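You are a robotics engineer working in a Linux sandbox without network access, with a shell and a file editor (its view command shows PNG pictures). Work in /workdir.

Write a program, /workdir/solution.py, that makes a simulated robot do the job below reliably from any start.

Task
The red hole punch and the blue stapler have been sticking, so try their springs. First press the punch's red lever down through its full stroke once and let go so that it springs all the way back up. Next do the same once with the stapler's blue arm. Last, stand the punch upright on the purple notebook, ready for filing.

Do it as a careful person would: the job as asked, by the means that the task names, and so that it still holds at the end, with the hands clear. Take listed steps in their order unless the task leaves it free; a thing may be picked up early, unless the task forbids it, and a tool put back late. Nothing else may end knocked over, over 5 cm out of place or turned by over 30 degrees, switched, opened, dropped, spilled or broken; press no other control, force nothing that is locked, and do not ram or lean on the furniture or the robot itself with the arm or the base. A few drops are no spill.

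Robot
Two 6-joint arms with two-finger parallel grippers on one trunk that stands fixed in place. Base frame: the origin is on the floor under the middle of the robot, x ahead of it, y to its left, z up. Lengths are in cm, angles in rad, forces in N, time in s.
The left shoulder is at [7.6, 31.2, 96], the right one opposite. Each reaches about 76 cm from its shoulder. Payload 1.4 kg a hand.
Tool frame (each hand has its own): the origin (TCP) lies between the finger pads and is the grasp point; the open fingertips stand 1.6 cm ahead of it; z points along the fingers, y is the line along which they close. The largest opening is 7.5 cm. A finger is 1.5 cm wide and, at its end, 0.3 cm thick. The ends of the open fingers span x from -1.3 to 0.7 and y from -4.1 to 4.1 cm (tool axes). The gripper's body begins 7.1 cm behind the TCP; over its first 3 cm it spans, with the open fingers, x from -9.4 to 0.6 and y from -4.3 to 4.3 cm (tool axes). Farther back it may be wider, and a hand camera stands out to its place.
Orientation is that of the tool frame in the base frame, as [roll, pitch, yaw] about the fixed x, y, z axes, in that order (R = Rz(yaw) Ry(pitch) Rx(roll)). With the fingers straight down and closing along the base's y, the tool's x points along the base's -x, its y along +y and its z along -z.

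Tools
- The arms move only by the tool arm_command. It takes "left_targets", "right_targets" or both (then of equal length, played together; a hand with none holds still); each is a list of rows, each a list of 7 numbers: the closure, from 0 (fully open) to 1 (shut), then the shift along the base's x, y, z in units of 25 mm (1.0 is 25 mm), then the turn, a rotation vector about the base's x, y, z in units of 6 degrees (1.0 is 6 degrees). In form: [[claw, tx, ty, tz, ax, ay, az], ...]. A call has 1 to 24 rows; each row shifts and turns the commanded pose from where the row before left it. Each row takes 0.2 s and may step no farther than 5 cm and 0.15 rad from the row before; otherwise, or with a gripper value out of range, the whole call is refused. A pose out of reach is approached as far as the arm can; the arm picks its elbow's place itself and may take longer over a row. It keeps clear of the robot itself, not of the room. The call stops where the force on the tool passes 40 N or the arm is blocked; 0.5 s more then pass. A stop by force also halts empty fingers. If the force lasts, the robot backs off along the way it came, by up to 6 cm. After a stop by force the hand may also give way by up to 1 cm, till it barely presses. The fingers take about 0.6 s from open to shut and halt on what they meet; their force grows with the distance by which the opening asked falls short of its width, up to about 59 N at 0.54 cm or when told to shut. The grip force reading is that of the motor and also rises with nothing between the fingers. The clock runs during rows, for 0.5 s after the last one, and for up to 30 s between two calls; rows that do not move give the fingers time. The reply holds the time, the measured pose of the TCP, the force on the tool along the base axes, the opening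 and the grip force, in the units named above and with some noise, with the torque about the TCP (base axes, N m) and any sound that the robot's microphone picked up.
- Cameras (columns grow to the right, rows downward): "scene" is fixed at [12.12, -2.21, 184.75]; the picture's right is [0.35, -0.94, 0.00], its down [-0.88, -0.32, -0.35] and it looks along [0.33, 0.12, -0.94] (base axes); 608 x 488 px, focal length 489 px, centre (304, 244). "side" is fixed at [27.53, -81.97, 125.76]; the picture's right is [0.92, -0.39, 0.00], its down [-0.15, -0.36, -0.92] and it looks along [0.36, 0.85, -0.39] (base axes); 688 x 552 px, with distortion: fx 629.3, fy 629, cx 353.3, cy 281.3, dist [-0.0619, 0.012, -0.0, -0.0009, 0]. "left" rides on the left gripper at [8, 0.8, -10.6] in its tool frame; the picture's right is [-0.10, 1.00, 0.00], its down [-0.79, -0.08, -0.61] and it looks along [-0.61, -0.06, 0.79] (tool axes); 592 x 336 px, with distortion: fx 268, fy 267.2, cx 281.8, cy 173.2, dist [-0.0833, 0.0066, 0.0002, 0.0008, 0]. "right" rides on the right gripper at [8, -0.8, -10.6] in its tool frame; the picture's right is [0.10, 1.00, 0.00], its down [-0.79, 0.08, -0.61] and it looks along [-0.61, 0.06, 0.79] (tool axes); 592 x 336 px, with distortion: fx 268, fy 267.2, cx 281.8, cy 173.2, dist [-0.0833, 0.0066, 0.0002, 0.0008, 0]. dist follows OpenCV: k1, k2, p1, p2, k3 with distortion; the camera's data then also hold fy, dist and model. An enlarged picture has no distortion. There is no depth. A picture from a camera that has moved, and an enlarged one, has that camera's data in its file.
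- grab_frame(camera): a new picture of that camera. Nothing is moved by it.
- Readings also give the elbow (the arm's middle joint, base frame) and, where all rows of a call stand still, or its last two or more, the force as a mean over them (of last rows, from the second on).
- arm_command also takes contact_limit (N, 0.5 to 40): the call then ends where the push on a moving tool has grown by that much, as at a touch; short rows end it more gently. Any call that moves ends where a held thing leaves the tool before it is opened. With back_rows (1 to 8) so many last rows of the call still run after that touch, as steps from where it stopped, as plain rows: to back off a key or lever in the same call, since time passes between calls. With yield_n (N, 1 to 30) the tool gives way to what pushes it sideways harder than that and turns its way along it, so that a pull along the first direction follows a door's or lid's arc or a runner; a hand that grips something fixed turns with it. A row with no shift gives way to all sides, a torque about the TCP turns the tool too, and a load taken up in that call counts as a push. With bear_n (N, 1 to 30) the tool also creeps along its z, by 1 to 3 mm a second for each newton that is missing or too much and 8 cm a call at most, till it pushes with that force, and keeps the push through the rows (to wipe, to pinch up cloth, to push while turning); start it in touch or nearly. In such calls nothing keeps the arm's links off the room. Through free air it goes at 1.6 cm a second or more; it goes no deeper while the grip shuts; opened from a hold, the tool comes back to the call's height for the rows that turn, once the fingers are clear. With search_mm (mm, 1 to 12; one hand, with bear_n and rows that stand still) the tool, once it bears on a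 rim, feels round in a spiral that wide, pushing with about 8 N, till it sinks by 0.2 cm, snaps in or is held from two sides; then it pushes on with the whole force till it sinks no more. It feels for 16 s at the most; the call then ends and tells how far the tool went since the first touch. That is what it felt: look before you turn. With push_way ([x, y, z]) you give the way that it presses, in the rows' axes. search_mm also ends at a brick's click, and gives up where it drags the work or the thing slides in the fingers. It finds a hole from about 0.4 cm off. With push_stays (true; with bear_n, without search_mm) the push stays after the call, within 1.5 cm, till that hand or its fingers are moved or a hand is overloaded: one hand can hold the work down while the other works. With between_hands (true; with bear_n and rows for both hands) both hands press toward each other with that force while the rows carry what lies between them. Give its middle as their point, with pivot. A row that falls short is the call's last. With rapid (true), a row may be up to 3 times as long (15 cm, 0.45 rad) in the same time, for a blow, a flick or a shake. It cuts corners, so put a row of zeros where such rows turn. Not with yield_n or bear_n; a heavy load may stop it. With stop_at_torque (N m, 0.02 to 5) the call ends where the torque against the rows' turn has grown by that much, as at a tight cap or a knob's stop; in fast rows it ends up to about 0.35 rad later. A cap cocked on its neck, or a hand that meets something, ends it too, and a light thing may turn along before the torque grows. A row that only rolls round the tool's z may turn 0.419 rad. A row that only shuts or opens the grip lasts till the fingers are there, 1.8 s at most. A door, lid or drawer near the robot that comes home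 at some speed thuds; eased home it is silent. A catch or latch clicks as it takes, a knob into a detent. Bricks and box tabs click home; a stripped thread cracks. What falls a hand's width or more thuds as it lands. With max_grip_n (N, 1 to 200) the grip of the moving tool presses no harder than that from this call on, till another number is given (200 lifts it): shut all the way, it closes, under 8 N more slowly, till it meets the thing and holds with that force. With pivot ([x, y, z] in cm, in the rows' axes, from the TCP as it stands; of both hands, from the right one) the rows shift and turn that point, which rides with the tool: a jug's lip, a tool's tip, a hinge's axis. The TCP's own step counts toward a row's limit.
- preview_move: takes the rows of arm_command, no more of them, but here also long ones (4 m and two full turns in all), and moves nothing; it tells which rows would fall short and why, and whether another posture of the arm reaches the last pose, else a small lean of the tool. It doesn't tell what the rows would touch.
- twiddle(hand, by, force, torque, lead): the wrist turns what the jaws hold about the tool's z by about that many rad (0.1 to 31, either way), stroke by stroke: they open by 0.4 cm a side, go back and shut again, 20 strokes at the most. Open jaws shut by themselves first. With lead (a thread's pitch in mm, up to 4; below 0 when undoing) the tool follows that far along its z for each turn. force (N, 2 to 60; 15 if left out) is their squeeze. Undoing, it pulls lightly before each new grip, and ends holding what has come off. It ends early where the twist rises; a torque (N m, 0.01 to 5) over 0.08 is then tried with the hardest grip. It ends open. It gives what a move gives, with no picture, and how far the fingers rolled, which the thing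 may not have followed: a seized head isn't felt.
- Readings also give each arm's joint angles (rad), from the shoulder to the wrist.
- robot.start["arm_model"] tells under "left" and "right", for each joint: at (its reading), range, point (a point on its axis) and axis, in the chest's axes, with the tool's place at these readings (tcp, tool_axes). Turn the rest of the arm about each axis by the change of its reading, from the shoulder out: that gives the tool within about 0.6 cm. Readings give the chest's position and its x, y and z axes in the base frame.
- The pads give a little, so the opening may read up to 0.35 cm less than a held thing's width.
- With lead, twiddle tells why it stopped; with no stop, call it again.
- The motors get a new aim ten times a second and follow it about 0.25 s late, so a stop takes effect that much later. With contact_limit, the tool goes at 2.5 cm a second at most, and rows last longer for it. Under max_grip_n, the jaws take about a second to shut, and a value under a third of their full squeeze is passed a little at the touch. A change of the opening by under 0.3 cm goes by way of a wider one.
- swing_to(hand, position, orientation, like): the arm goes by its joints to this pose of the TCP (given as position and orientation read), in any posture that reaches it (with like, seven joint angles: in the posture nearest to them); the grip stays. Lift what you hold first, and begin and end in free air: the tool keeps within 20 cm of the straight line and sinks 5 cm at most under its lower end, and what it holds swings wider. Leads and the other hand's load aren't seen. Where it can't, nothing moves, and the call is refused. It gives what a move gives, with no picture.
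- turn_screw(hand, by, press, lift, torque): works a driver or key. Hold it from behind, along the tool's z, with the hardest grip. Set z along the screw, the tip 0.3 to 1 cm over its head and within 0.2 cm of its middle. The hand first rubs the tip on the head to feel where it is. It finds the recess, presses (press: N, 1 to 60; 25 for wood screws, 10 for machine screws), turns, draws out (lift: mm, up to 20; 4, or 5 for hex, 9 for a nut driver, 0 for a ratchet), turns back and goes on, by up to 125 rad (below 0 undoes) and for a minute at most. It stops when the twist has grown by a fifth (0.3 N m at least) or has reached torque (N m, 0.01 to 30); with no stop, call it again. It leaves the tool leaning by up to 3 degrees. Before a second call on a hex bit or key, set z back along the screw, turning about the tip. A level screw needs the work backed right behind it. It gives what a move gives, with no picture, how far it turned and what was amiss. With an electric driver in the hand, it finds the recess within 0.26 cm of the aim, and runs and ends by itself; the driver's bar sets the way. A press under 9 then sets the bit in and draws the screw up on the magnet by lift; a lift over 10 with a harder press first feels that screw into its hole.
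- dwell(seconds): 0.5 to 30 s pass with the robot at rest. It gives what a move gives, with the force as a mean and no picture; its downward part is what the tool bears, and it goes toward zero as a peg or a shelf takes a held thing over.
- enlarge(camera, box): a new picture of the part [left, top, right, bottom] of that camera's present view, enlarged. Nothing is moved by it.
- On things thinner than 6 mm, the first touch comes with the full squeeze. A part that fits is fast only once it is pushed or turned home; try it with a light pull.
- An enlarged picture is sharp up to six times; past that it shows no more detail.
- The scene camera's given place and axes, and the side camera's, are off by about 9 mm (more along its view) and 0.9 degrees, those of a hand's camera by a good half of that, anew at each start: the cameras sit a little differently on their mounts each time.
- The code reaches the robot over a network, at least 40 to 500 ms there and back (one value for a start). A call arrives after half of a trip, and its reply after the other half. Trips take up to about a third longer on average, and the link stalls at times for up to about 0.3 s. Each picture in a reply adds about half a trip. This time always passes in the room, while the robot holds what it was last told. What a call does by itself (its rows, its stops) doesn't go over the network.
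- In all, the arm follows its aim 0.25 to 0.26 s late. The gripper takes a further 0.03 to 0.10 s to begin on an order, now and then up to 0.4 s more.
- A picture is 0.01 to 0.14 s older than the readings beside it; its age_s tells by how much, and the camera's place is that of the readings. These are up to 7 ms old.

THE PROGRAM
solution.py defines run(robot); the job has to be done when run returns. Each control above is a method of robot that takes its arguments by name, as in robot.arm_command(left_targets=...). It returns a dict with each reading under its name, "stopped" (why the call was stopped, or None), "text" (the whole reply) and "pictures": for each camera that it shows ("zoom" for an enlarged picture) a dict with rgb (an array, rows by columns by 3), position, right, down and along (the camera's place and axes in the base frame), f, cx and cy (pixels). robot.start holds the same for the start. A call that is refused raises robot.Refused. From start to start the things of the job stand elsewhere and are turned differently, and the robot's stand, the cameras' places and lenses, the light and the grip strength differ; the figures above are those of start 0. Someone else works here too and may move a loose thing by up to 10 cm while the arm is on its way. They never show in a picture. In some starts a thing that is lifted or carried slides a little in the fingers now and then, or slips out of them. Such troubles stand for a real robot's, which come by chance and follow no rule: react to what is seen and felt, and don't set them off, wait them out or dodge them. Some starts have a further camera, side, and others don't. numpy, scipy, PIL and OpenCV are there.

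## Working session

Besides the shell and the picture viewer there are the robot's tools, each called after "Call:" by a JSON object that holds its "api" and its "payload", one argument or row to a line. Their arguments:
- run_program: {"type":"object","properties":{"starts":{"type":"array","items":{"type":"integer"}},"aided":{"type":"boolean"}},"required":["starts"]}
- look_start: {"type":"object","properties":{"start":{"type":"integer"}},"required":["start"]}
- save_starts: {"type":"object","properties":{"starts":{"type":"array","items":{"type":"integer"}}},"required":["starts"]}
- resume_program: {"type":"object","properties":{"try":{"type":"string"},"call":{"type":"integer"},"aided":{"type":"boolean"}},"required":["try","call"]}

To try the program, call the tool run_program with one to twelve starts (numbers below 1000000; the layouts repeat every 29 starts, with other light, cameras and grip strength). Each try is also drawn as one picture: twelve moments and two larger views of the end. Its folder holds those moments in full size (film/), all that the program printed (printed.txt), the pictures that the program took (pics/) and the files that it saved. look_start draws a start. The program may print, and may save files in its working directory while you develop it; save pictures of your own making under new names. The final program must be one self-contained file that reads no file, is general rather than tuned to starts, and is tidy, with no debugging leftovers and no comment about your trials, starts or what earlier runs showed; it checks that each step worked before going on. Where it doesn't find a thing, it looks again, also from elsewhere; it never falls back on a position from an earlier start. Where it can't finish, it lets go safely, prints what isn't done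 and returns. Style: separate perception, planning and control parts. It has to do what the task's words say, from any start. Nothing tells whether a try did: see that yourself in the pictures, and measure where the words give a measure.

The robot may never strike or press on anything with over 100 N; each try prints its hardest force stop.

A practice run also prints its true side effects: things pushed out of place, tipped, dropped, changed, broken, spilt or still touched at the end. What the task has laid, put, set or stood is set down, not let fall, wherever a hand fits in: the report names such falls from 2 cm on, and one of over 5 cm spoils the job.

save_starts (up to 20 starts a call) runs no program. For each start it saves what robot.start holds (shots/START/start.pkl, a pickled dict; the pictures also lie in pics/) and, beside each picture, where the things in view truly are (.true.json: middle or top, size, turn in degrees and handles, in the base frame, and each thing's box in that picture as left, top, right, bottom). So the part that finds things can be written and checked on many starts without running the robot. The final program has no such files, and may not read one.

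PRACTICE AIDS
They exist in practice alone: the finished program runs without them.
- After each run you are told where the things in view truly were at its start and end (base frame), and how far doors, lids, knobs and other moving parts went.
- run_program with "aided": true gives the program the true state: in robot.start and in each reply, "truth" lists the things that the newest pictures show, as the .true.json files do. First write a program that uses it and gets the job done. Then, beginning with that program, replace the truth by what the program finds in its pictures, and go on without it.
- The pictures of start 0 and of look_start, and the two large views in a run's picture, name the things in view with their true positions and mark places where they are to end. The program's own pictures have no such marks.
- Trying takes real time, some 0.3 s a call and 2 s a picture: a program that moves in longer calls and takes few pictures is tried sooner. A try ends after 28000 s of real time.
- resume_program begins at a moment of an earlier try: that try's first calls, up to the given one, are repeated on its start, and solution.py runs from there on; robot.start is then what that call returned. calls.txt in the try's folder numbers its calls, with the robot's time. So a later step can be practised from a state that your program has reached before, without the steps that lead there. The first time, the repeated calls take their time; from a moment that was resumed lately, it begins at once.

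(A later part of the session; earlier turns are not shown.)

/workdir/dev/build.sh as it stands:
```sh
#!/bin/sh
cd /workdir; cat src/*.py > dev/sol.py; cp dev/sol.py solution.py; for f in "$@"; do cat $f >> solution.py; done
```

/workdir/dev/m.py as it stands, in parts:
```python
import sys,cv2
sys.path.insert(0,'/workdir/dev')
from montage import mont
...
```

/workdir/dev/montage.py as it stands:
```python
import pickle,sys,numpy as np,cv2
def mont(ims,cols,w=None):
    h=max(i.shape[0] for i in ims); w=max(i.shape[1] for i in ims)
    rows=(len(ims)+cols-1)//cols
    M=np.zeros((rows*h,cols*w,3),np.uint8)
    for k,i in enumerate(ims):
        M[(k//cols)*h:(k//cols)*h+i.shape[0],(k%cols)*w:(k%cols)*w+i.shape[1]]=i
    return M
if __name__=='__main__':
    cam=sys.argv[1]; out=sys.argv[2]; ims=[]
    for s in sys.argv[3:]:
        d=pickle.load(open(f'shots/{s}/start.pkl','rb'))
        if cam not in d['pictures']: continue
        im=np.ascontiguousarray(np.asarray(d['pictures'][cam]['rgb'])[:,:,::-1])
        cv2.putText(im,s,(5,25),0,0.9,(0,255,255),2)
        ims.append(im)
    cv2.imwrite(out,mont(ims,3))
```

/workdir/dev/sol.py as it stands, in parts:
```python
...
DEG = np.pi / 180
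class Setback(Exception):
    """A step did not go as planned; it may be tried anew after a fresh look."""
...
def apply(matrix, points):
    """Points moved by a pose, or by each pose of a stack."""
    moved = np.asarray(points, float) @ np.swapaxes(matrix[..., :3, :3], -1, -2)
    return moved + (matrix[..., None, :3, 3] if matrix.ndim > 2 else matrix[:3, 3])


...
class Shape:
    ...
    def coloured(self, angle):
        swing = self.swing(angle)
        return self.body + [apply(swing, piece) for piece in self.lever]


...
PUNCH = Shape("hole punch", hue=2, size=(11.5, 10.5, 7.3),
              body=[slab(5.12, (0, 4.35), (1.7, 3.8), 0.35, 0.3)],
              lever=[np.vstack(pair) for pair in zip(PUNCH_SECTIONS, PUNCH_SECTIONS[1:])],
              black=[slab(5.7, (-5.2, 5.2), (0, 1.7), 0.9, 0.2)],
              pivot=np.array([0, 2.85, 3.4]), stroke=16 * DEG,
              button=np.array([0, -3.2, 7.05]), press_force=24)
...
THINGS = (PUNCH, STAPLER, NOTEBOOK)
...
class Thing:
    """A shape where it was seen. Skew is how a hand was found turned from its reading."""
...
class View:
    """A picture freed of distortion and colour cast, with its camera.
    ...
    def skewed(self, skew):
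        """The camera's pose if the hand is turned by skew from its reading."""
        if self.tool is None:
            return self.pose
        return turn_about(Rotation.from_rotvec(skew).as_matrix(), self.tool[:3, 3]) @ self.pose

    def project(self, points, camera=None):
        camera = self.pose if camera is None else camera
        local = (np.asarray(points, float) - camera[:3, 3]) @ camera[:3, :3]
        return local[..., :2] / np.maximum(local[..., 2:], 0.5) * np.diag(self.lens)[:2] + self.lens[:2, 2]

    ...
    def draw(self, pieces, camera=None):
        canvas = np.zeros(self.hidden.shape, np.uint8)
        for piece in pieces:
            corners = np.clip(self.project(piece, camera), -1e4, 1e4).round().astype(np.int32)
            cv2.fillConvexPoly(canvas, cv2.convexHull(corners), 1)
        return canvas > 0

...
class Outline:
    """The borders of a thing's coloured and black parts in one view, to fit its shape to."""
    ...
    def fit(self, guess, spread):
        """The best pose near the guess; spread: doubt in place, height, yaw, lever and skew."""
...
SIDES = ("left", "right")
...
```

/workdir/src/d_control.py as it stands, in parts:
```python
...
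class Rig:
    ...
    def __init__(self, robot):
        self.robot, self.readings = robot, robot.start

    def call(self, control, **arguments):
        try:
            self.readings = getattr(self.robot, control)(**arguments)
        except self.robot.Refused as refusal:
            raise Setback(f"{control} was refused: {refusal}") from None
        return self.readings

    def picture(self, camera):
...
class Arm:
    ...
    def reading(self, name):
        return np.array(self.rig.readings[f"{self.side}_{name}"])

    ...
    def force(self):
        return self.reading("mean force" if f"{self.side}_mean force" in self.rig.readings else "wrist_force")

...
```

```bash
cd /workdir && python3 - <<'EOF'
p='src/d_control.py'; s=open(p).read()
s=s.replace("""        self.robot, self.readings = robot, robot.start

    def call(self, control, **arguments):
        try:
            self.readings = getattr(self.robot, control)(**arguments)
        except self.robot.Refused as refusal:
            raise Setback(f"{control} was refused: {refusal}") from None
        return self.readings
""","""        self.robot, self.readings = robot, dict(robot.start)

    def call(self, control, **arguments):
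        try:
            reply = getattr(self.robot, control)(**arguments)
        except self.robot.Refused as refusal:
            raise Setback(f"{control} was refused: {refusal}") from None
        self.readings.update(reply)
        for side in SIDES:
            if f"{side}_mean force" in reply:
                self.readings[f"{side}_wrist_force"] = reply[f"{side}_mean force"]
        return reply
""")
s=s.replace("""        return self.reading("mean force" if f"{self.side}_mean force" in self.rig.readings else "wrist_force")""","""        return self.reading("wrist_force")""")
open(p,'w').write(s)
EOF
sh dev/build.sh dev/dbg.py
```

```text
(no output)
```

Call:
{"api": "run_program", "payload": {
  "starts": [13],
  "aided": true
}}

```text
start 13: the program ran to its end; ended at 88 s after 78 calls; force stops 0; side effects: hole punch tipped; picture: runs/010_start13/film.png
truly, at the start (base frame, cm): hole punch lever middle [53.3, 20.4, 85.8], turned to -0.0 degrees (shut 0.0, open 16.0); stapler arm middle [59.1, 10.0, 84.1], turned to -0.0 degrees (shut 0.0, open 9.0); hole punch middle [54.3, 20.7, 81.9], turned -71.0 degrees; notebook middle [58.6, -19.4, 80.6], turned -87.0 degrees; sponge middle [58.7, -40.0, 81.6]; mug middle [60.7, -3.0, 84.7], turned 150.0 degrees; spray bottle middle [76.7, -38.0, 93.5], turned -90.0 degrees; spray bottle trigger middle [76.7, -34.3, 102.5], turned to -0.0 degrees (shut 0.0, open 20.0); tumbler middle [78.7, -10.0, 84.6], turned 0.0 degrees
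truly, at the end (base frame, cm): hole punch lever middle [63.0, 21.4, 80.7], turned to -0.0 degrees (shut 0.0, open 16.0); stapler arm middle [59.2, 10.0, 84.1], turned to -0.0 degrees (shut 0.0, open 9.0); hole punch middle [60.4, 20.6, 83.7], turned -74.0 degrees; notebook middle [58.6, -19.4, 80.6], turned -87.0 degrees; sponge middle [58.7, -40.0, 81.6]
truly, parts that move: hole punch lever turns from 0 (shut) to 16 (open) degrees: -0 at the start, -0 to 16 on the way, -0 at the end; stapler arm turns from 0 (shut) to 9 (open) degrees: -0 at the start, -0 to 9 on the way, -0 at the end; spray bottle trigger turns from 0 (shut) to 20 (open) degrees: -0 at the start, -0 to -0 on the way, -0 at the end; top sideboard drawer slides from 0 (shut) to 308 (open) mm: 0 at the start, 0 to 0 on the way, 0 at the end
hole punch: pressed to 21 degrees, back at 7
stapler: pressed to 9 degrees, back at -0
Trying again: the right hand did not get where it was sent
Not done (cannot find the hole punch): stand the punch on the notebook
```

```bash
cd /workdir && cut -c1-200 runs/010_start13/log.txt | head -130
```

```text
  1 l swing -> [22.03 52.18 99.98] F [0.3 0.9 1.1] w 7.49 P[54.3, 20.7, 81.9] y-71 t0 -0.0 -0.0 
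  2 r [0.   0.   8.02] -> [ 39.51 -30.    95.68] F [-0.4 -0.7 -2.5] w 7.49 P[54.3, 20.7, 81.9] y-71 t0 -0.0 -0.0 
  3 r swing -> [ 22.1  -52.16  99.96] F [ 3.2 -3.1  3.5] w 7.49 P[54.3, 20.7, 81.9] y-71 t0 -0.0 -0.0 
SURVEY 5 stapler [59.02  9.39 80.  ] y-91 m0.97; hole punch [54.34 20.01 80.  ] y-72 m0.98; notebook [ 58.07 -19.99  79.97] y92 m0.96; off [0. 0. 0.] front [ 0.01 46.8 ]
PLAN left slope 70 y_z 0.00
  6 l swing -> [50.7  19.02 99.88] F [-10.4   2.3  -4. ] w 7.49 P[54.3, 20.7, 81.9] y-71 t0 -0.0 -0.0 
FIT 7 hole punch [54.57 21.02 79.9 ] yaw -72.7 ang 0.0 skew [-1.85 -1.03  0.73] m 0.98 c 54 mount [-0.51 -0.53 -0.2 ] d [ 0.23  1.01 -0.1 ] ERR [ 0.27  0.32 -0.1 ] -1.7
  8 l [0. 0. 0.] -> [50.72 19.07 99.49] F [-0.4 -0.1 -0.2] w 0.0 P[54.3, 20.7, 81.9] y-71 t0 -0.0 -0.0 
  9 l [ 0.27  1.14 -7.04] -> [51.05 20.06 93.19] F [ 0.1 -0.3  0. ] w 0.0 P[54.3, 20.7, 81.9] y-71 t0 -0.0 -0.0 
FIT 10 hole punch [54.47 21.02 79.73] yaw -72.4 ang 0.0 skew [-1.65 -0.35  1.38] m 0.97 c 50 mount [-0.51 -0.53 -0.2 ] d [-0.1  -0.   -0.17] ERR [ 0.17  0.32 -0.27] -1.4
  11 l [-0.16  0.12 -3.1 ] -> [50.99 20.19 89.84] F [-1.6  0.9  1.5] w 0.0 P[54.3, 20.7, 81.9] y-71 t0 -0.0 -0.0 
  12 l [-0.06 -0.03 -0.9 ] -> [50.96 20.23 89.13] F [-0.1 -0.4  2.2] w 0.0 P[54.3, 20.7, 81.9] y-71 t0 -0.0 -0.0 
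  13 l [-0.05 -0.05 -0.9 ] -> [51.03 20.19 88.55] F [ 2.5 -0.8  4.6] w 0.0 P[54.3, 20.7, 81.9] y-71 t0 1.1 -0.0 
  14 l [-0.11 -0.03 -0.9 ] -> [50.96 20.08 88.09] F [ 2.6 -0.5  6.8] w 0.0 P[54.4, 20.7, 81.9] y-71 t0 4.7 -0.0 
  15 l [-0.19  0.01 -0.9 ] -> [50.81 20.09 87.65] F [ 2.5 -0.7  8.2] w 0.0 P[54.4, 20.7, 81.9] y-71 t0 8.2 -0.0 
  16 l [ 0.15 -0.04 -0.9 ] -> [50.82 20.08 87.62] F [-2.   0.2 10.2] w 0.0 P[54.4, 20.7, 81.9] y-71 t0 8.2 -0.0 
  17 l [-0.12  0.01 -0.9 ] -> [50.63 20.06 87.06] F [-2.3  0.1 12.4] w 0.0 P[54.4, 20.7, 81.9] y-71 t0 12.8 -0.0 
  18 l [-0.14  0.   -0.9 ] -> [50.5  19.95 86.64] F [-0.9  0.2 14.6] w 0.0 P[54.4, 20.7, 81.9] y-71 t0 16.0 -0.0 
  19 l [-0.05  0.01 -0.9 ] -> [50.49 19.99 86.59] F [-2.9  0.2 18.6] w 0.0 P[54.4, 20.7, 81.9] y-71 t0 16.0 -0.0 
  20 l [-0.17  0.01 -0.9 ] -> [50.46 19.97 86.54] F [-4.3  1.  21.6] w 0.0 P[54.4, 20.7, 81.9] y-71 t0 16.0 -0.0 
  21 l [-0.26  0.06 -0.9 ] -> [50.44 19.96 86.5 ] F [-5.9  1.6 24.4] w 0.0 P[54.4, 20.7, 81.9] y-71 t0 16.0 -0.0 
FIT 22 hole punch [54.61 20.9  79.82] yaw -71.5 ang 21.3 skew [ 0.01 -2.53  1.49] m 0.94 c 57 mount [-0.51 -0.53 -0.2 ] d [ 0.14 -0.12  0.08] ERR [ 0.21  0.2  -0.18] -0.5
  23 l [ 0.    0.   11.88] -> [49.6  20.49 91.47] F [ 1.1 -0.1 -2.5] w 0.0 P[54.4, 20.7, 81.9] y-71 t0 -0.0 -0.0 
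FIT 24 hole punch [54.56 20.69 79.85] yaw -71.5 ang 7.0 skew [-1.81 -0.42  1.56] m 0.76 c 61 mount [-0.51 -0.53 -0.2 ] d [ 0.09 -0.33  0.12] ERR [ 0.16 -0.01 -0.15] -0.5
>>> hole punch: pressed to 21 degrees, back at 7
  25 l [0.   0.   5.03] -> [49.99 20.45 97.05] F [-3.5  0.3 -2. ] w 0.0 P[54.4, 20.7, 81.9] y-71 t0 -0.0 -0.0 
  26 l swing -> [22.24 52.42 99.99] F [3.  2.8 1.9] w 0.0 P[54.4, 20.7, 81.9] y-71 t0 -0.0 -0.0 
SURVEY 28 stapler [59.22 10.35 80.  ] y-91 m0.99; hole punch [54.72 21.06 80.01] y-72 m0.97; notebook [ 58.31 -18.96  79.97] y92 m0.96; off [0.23 1.01 0.  ] front [ 0.01 46.8 ]
PLAN left slope 60 y_z 0.00
  29 l swing -> [54.32 10.49 98.66] F [-12.1   4.7  -6.1] w 0.0 P[54.4, 20.7, 81.9] y-71 t0 -0.0 -0.0 
FIT 30 stapler [60.62 10.45 79.41] yaw -91.3 ang 0.0 skew [-2.01 -1.5   0.36] m 0.98 c 4 mount [-0.51 -0.53 -0.2 ] d [ 1.4   0.1  -0.58] ERR [ 1.62  0.45 -0.59] -1.3
  31 l [0. 0. 0.] -> [54.33 10.47 98.57] F [-6.2  1.9 -2.3] w 0.0 P[54.4, 20.7, 81.9] y-71 t0 -0.0 -0.0 
  32 l [ 1.55  0.37 -7.97] -> [55.96 10.92 90.77] F [ 2.  -1.4  2.1] w 0.0 P[54.4, 20.7, 81.9] y-71 t0 -0.0 -0.0 
FIT 33 stapler [59.64 10.19 79.69] yaw -90.1 ang 0.0 skew [-2.98  0.08  1.62] m 0.98 c 13 mount [-0.51 -0.53 -0.2 ] d [-0.99 -0.26  0.28] ERR [ 0.64  0.19 -0.31] -0.1
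  34 l [-1.07 -0.42 -2.1 ] -> [54.68 10.84 87.11] F [ 5.8 -1.2 -0.3] w 0.0 P[54.4, 20.7, 81.9] y-71 t0 -0.0 1.6 
  35 l [ 0.21 -0.34  1.56] -> [55.05 10.5  88.76] F [ 2.   0.7 -0.9] w 0.0 P[54.4, 20.7, 81.9] y-71 t0 -0.0 -0.0 
  36 l [-0.11 -0.04 -0.9 ] -> [55.13 10.43 88.39] F [ 6.4 -2.4  0.9] w 0.0 P[54.4, 20.7, 81.9] y-71 t0 -0.0 -0.0 
  37 l [-0.17  0.02 -0.9 ] -> [55.07 10.41 87.73] F [ 4.1 -1.2  1.1] w 0.0 P[54.4, 20.7, 81.9] y-71 t0 -0.0 -0.0 
  38 l [-0.13  0.03 -0.9 ] -> [54.85 10.45 87.08] F [ 3.9 -0.9  1.8] w 0.0 P[54.4, 20.7, 81.9] y-71 t0 -0.0 1.7 
  39 l [ 0.01  0.   -0.9 ] -> [54.74 10.44 86.6 ] F [ 4.3 -1.5  3.2] w 0.0 P[54.4, 20.7, 81.9] y-71 t0 -0.0 4.4 
  40 l [-0.01  0.01 -0.9 ] -> [54.64 10.48 86.  ] F [ 2.7 -1.2  4.2] w 0.0 P[54.4, 20.7, 81.9] y-71 t0 -0.0 7.5 
  41 l [-0.04 -0.01 -0.9 ] -> [54.56 10.44 85.68] F [0.8 0.2 6.3] w 0.0 P[54.4, 20.7, 81.9] y-71 t0 -0.0 9.0 
  42 l [-0.05  0.02 -0.9 ] -> [54.57 10.44 85.64] F [-0.5  0.7  9.1] w 0.0 P[54.4, 20.7, 81.9] y-71 t0 -0.0 9.0 
  43 l [-0.03  0.04 -0.9 ] -> [54.59 10.44 85.62] F [-0.3  0.4 12.9] w 0.0 P[54.4, 20.7, 81.9] y-71 t0 -0.0 9.0 
  44 l [-0.02  0.02 -0.9 ] -> [54.62 10.46 85.58] F [-4.1  1.6 15.4] w 0.0 P[54.4, 20.7, 81.9] y-71 t0 -0.0 9.0 
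FIT 45 stapler [59.59  9.98 79.54] yaw -89.7 ang 8.7 skew [-3.05  0.23  2.06] m 0.97 c 27 mount [-0.51 -0.53 -0.2 ] d [-0.05 -0.21 -0.15] ERR [ 0.49 -0.02 -0.46] 0.3
  46 l [0.   0.   9.15] -> [54.54 10.69 89.26] F [-0.3  0.  -3. ] w 0.0 P[54.4, 20.7, 81.9] y-71 t0 -0.0 -0.0 
  47 l [0.   0.   1.61] -> [54.63 10.54 91.36] F [-0.2  0.5 -2.3] w 0.0 P[54.4, 20.7, 81.9] y-71 t0 -0.0 -0.0 
FIT 48 stapler [59.64  9.88 79.69] yaw -89.9 ang -0.1 skew [-3.13  0.24  2.3 ] m 0.98 c 16 mount [-0.51 -0.53 -0.2 ] d [ 0.01 -0.31  0.  ] ERR [ 0.54 -0.12 -0.31] 0.1
>>> stapler: pressed to 9 degrees, back at -0
  49 l [0.   0.   5.14] -> [54.66 10.6  96.6 ] F [-2.9  1.2 -2.1] w 0.0 P[54.4, 20.7, 81.9] y-71 t0 -0.0 -0.0 
  50 l swing -> [22.24 52.39 99.95] F [3.7 3.6 2.2] w 0.0 P[54.4, 20.7, 81.9] y-71 t0 -0.0 -0.0 
SURVEY 52 stapler [60.01 10.42 80.  ] y-91 m0.97; hole punch [55.38 21.07 80.  ] y-72 m0.98; notebook [ 59.06 -18.89  79.97] y93 m0.97; off [0.94 1.06 0.  ] front [ 0.01 46.8 ]
PLAN right d-0/m0/n final [ 59.06 -18.89  81.27] yaw -120 h 13.8
  53 r swing -> [45.81 18.1  97.41] F [-3.5 -8.2  1.1] w 7.49 P[54.4, 20.7, 81.9] y-71 t0 -0.0 -0.0 
FIT 54 hole punch [54.78 20.33 80.28] yaw -69.7 ang 0.0 skew [-0.87  2.01  0.59] m 0.98 c 62 mount [-1.04 -0.06  0.73] d [-0.6  -0.74  0.28] ERR [ 0.38 -0.37  0.28] 1.3
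  55 r [0. 0. 0.] -> [45.83 18.11 97.57] F [-2.1 -3.6  1. ] w 4.2 P[54.4, 20.7, 81.9] y-71 t0 -0.0 -0.0 
  56 r [-0.27 -1.18 -9.04] -> [45.34 17.15 89.16] F [1.  0.5 2. ] w 4.2 P[54.4, 20.7, 81.9] y-71 t0 -0.0 -0.0 
FIT 57 hole punch [54.34 21.14 80.7 ] yaw -70.7 ang 0.0 skew [1.37 0.96 1.13] m 0.90 c 74 mount [-1.04 -0.06  0.73] d [-0.44  0.81  0.42] ERR [-0.06  0.44  0.7 ] 0.3
  58 r [ 2.2   1.61 -0.82] -> [47.42 18.57 88.14] F [-5.3 -9.5  3.1] w 4.2 P[54.4, 20.7, 81.9] y-71 t0 -0.0 -0.0 
FIT 59 hole punch [54.2  21.29 80.6 ] yaw -70.4 ang 0.0 skew [1.4  2.04 1.33] m 0.90 c 77 mount [-1.04 -0.06  0.73] d [-0.14  0.15 -0.11] ERR [-0.2   0.59  0.6 ] 0.6
  60 r [ 3.48  1.55 -0.76] -> [51.26 20.1  87.5 ] F [-5.2 -8.3  1.8] w 4.2 P[54.4, 20.7, 81.9] y-71 t0 -0.0 -0.0 
  61 r [-0.36  0.02 -0.12] -> [51.12 20.21 87.53] F [1.2 1.8 0.4] w 4.2 P[54.4, 20.7, 81.9] y-71 t0 -0.0 -0.0 
  62 r [0. 0. 0.] -> [51.02 20.1  87.11] F [0.1 0.5 0.8] w 0.91 P[54.4, 20.7, 81.9] y-71 t0 1.7 -0.0 
  63 r [-0.12  0.02 13.44] -> [50.58 19.43 94.4 ] F [-0.7 -1.1 -7. ] w 0.91 P[54.0, 19.9, 88.3] y-69 t6 -0.0 -0.0 
  64 r [0. 0. 0.] -> [50.9  19.74 98.08] F [ 0.4  0.4 -3.2] w 4.17 P[60.4, 20.6, 83.7] y-74 t153 -0.0 -0.0 
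  65 r [-6.02 -1.93  1.52] -> [ 45.14  18.23 100.63] F [ 3.3  5.5 -0.6] w 4.17 P[60.4, 20.6, 83.7] y-74 t153 -0.0 -0.0 
>>> Trying again: the right hand did not get where it was sent
  66 r swing -> [ 22.   -51.94  99.97] F [ 0.8 -0.3  0.6] w 4.17 P[60.4, 20.6, 83.7] y-74 t153 -0.0 -0.0 
  69 l swing -> [14.05 59.92 99.98] F [-1.4 -4.8 -3.9] w 0.0 P[60.4, 20.6, 83.7] y-74 t153 -0.0 -0.0 
  70 r swing -> [ 14.02 -59.85 100.  ] F [-0.4  6.1 -4.3] w 4.17 P[60.4, 20.6, 83.7] y-74 t153 -0.0 -0.0 
  73 l swing -> [ 36.3   17.79 101.93] F [ 3.7 -1.3  2.3] w 0.0 P[60.4, 20.6, 83.7] y-74 t153 -0.0 -0.0 
  75 l swing -> [ 22.19  52.28 100.  ] F [4.1 2.9 2.7] w 0.0 P[60.4, 20.6, 83.7] y-74 t153 -0.0 -0.0 
  76 r swing -> [ 36.12 -17.92 101.96] F [5.8 1.6 4.1] w 4.17 P[60.4, 20.6, 83.7] y-74 t153 -0.0 -0.0 
  78 r swing -> [ 22.27 -52.39  99.94] F [ 1.9 -1.   0.1] w 4.17 P[60.4, 20.6, 83.7] y-74 t153 -0.0 -0.0 
>>> Not done (cannot find the hole punch): stand the punch on the notebook
```

```bash
cd /workdir && cat > dev/ov.py <<'EOF'
"""ov.py RUN [n...] : overlays of the hand-camera fits (refit with the current code if REFIT=1)"""
import sys,pickle,os; sys.path.insert(0,'/workdir/dev')
from sol import *
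from montage import mont
np.set_printoptions(precision=2,suppress=True,linewidth=200)
SH={s.name:s for s in THINGS}
def load(run): return pickle.load(open(f'/workdir/runs/{run}/dump.pkl','rb'))
def overlay(v,f,tag,ol=None):
    im=(255*np.clip(v.rgb,0,1)**.7)[:,:,::-1].astype(np.uint8).copy()
    im[v.hidden]=im[v.hidden]*.7+np.array([60,0,0])
    if f is not None:
        cam=v.skewed(f.skew)
        for pieces,col in ((f.shape.coloured(f.angle),(0,255,0)),(f.shape.black,(255,255,0))):
            m=v.draw([apply(f.pose,p) for p in pieces],cam)
            cv2.drawContours(im,cv2.findContours(m.astype(np.uint8),cv2.RETR_LIST,cv2.CHAIN_APPROX_NONE)[0],-1,col,1)
    if ol is not None:
        for p in ol.coloured.astype(int): cv2.circle(im,tuple(p.tolist()),1,(0,255,255),-1)
        for p in ol.black.astype(int): cv2.circle(im,tuple(p.tolist()),1,(255,0,255),-1)
    cv2.putText(im,tag,(3,14),0,.5,(0,255,255),1); return im
if __name__=='__main__':
    ims=[]
    for arg in sys.argv[1:]:
        run,ns=arg.split(':'); D=load(run)
        for n in map(int,ns.split(',')):
            v=View(*D['views'][n]); fs=[f for f in D['fits'] if f['n']==n]
            if not fs: ims.append(overlay(v,None,f'{run} {n}')); continue
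            r=fs[-1]; sh=SH[r['name']]; g=Thing(sh,*r['guess']); ol=Outline(v,sh,g.position)
            f=ol.fit(g,r['spread']) if os.environ.get('REFIT') else Thing(sh,*r['found'])
            ims.append(overlay(v,f,f'{run} {n} ang {f.angle/DEG:.1f}',ol))
    cv2.imwrite('/workdir/dev/m1.png',mont(ims,min(len(ims),2 if len(ims)<5 else 3)))
EOF
python3 dev/ov.py 010_start13:7,22,24,30,54,59
```

```text
(no output)
```

View /workdir/dev/m1.png

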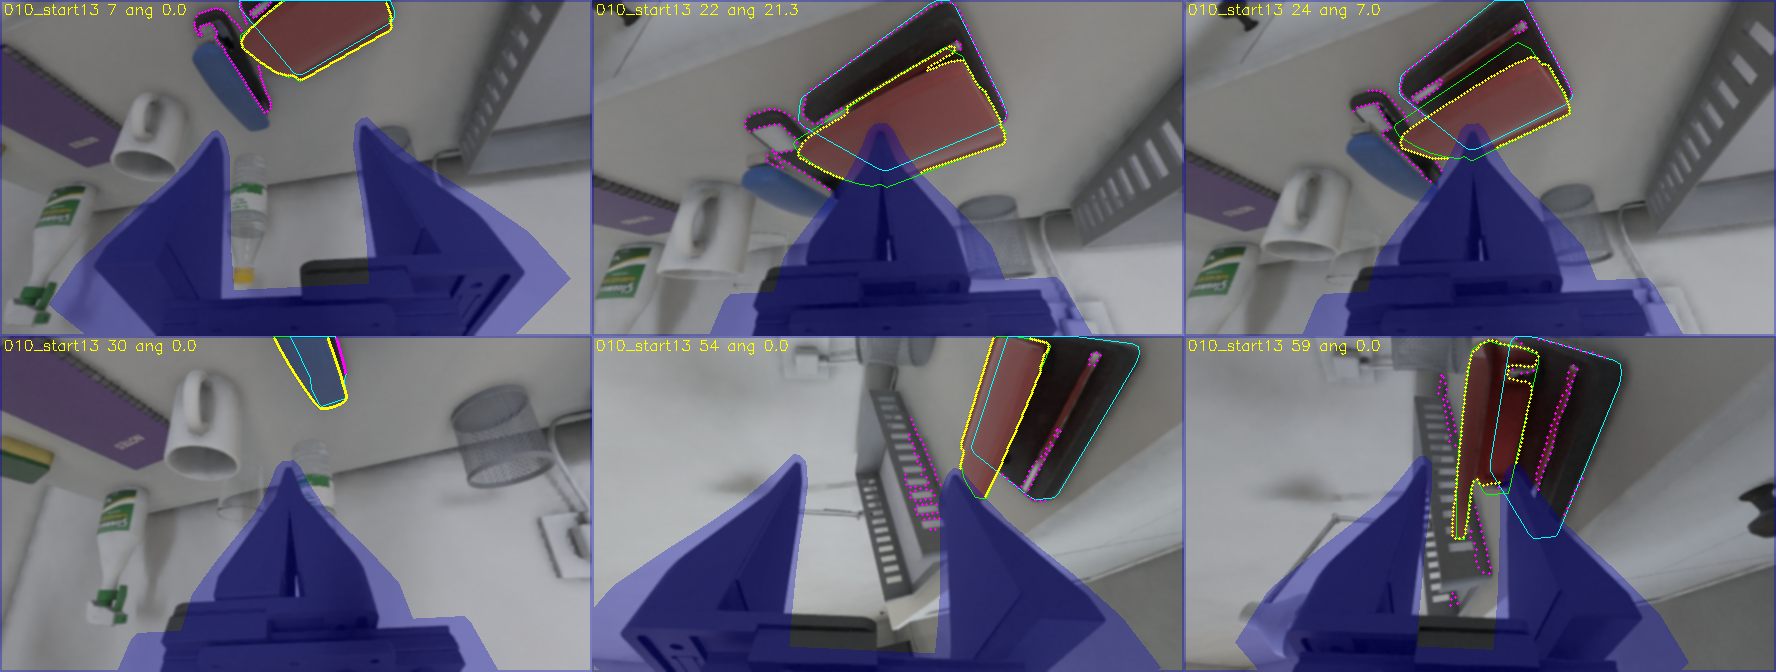

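```bash
cd /workdir && cat > dev/t1.py <<'EOF'
from ov import *
D=load('010_start13'); ims=[]
for n in (10,54,57,59):
    v=View(*D['views'][n]); r=[f for f in D['fits'] if f['n']==n][-1]; f=Thing(PUNCH,*r['found'])
    xs=np.arange(-6.5,6.5,.03); c=np.stack(np.meshgrid(xs,xs,[1.9],indexing='xy'),-1)[:,:,0]
    px=v.project(apply(f.pose,c),v.skewed(f.skew)).astype(np.float32)
    im=(255*np.clip(cv2.remap(v.rgb,px,None,1)*1.8,0,1)**.6)[:,:,::-1].astype(np.uint8).copy()
    for k in range(-6,7):
        u=int((k+6.5)/.03); im[u,::6]=(0,255,0); im[::6,u]=(0,255,0); cv2.putText(im,str(k),(2,u),0,.4,(0,255,255)); cv2.putText(im,str(k),(u,10),0,.4,(0,255,255))
    ims.append(im)
cv2.imwrite('/workdir/dev/m1.png',mont(ims,4))
EOF
cd dev && python3 t1.py
```

```text
(no output)
```

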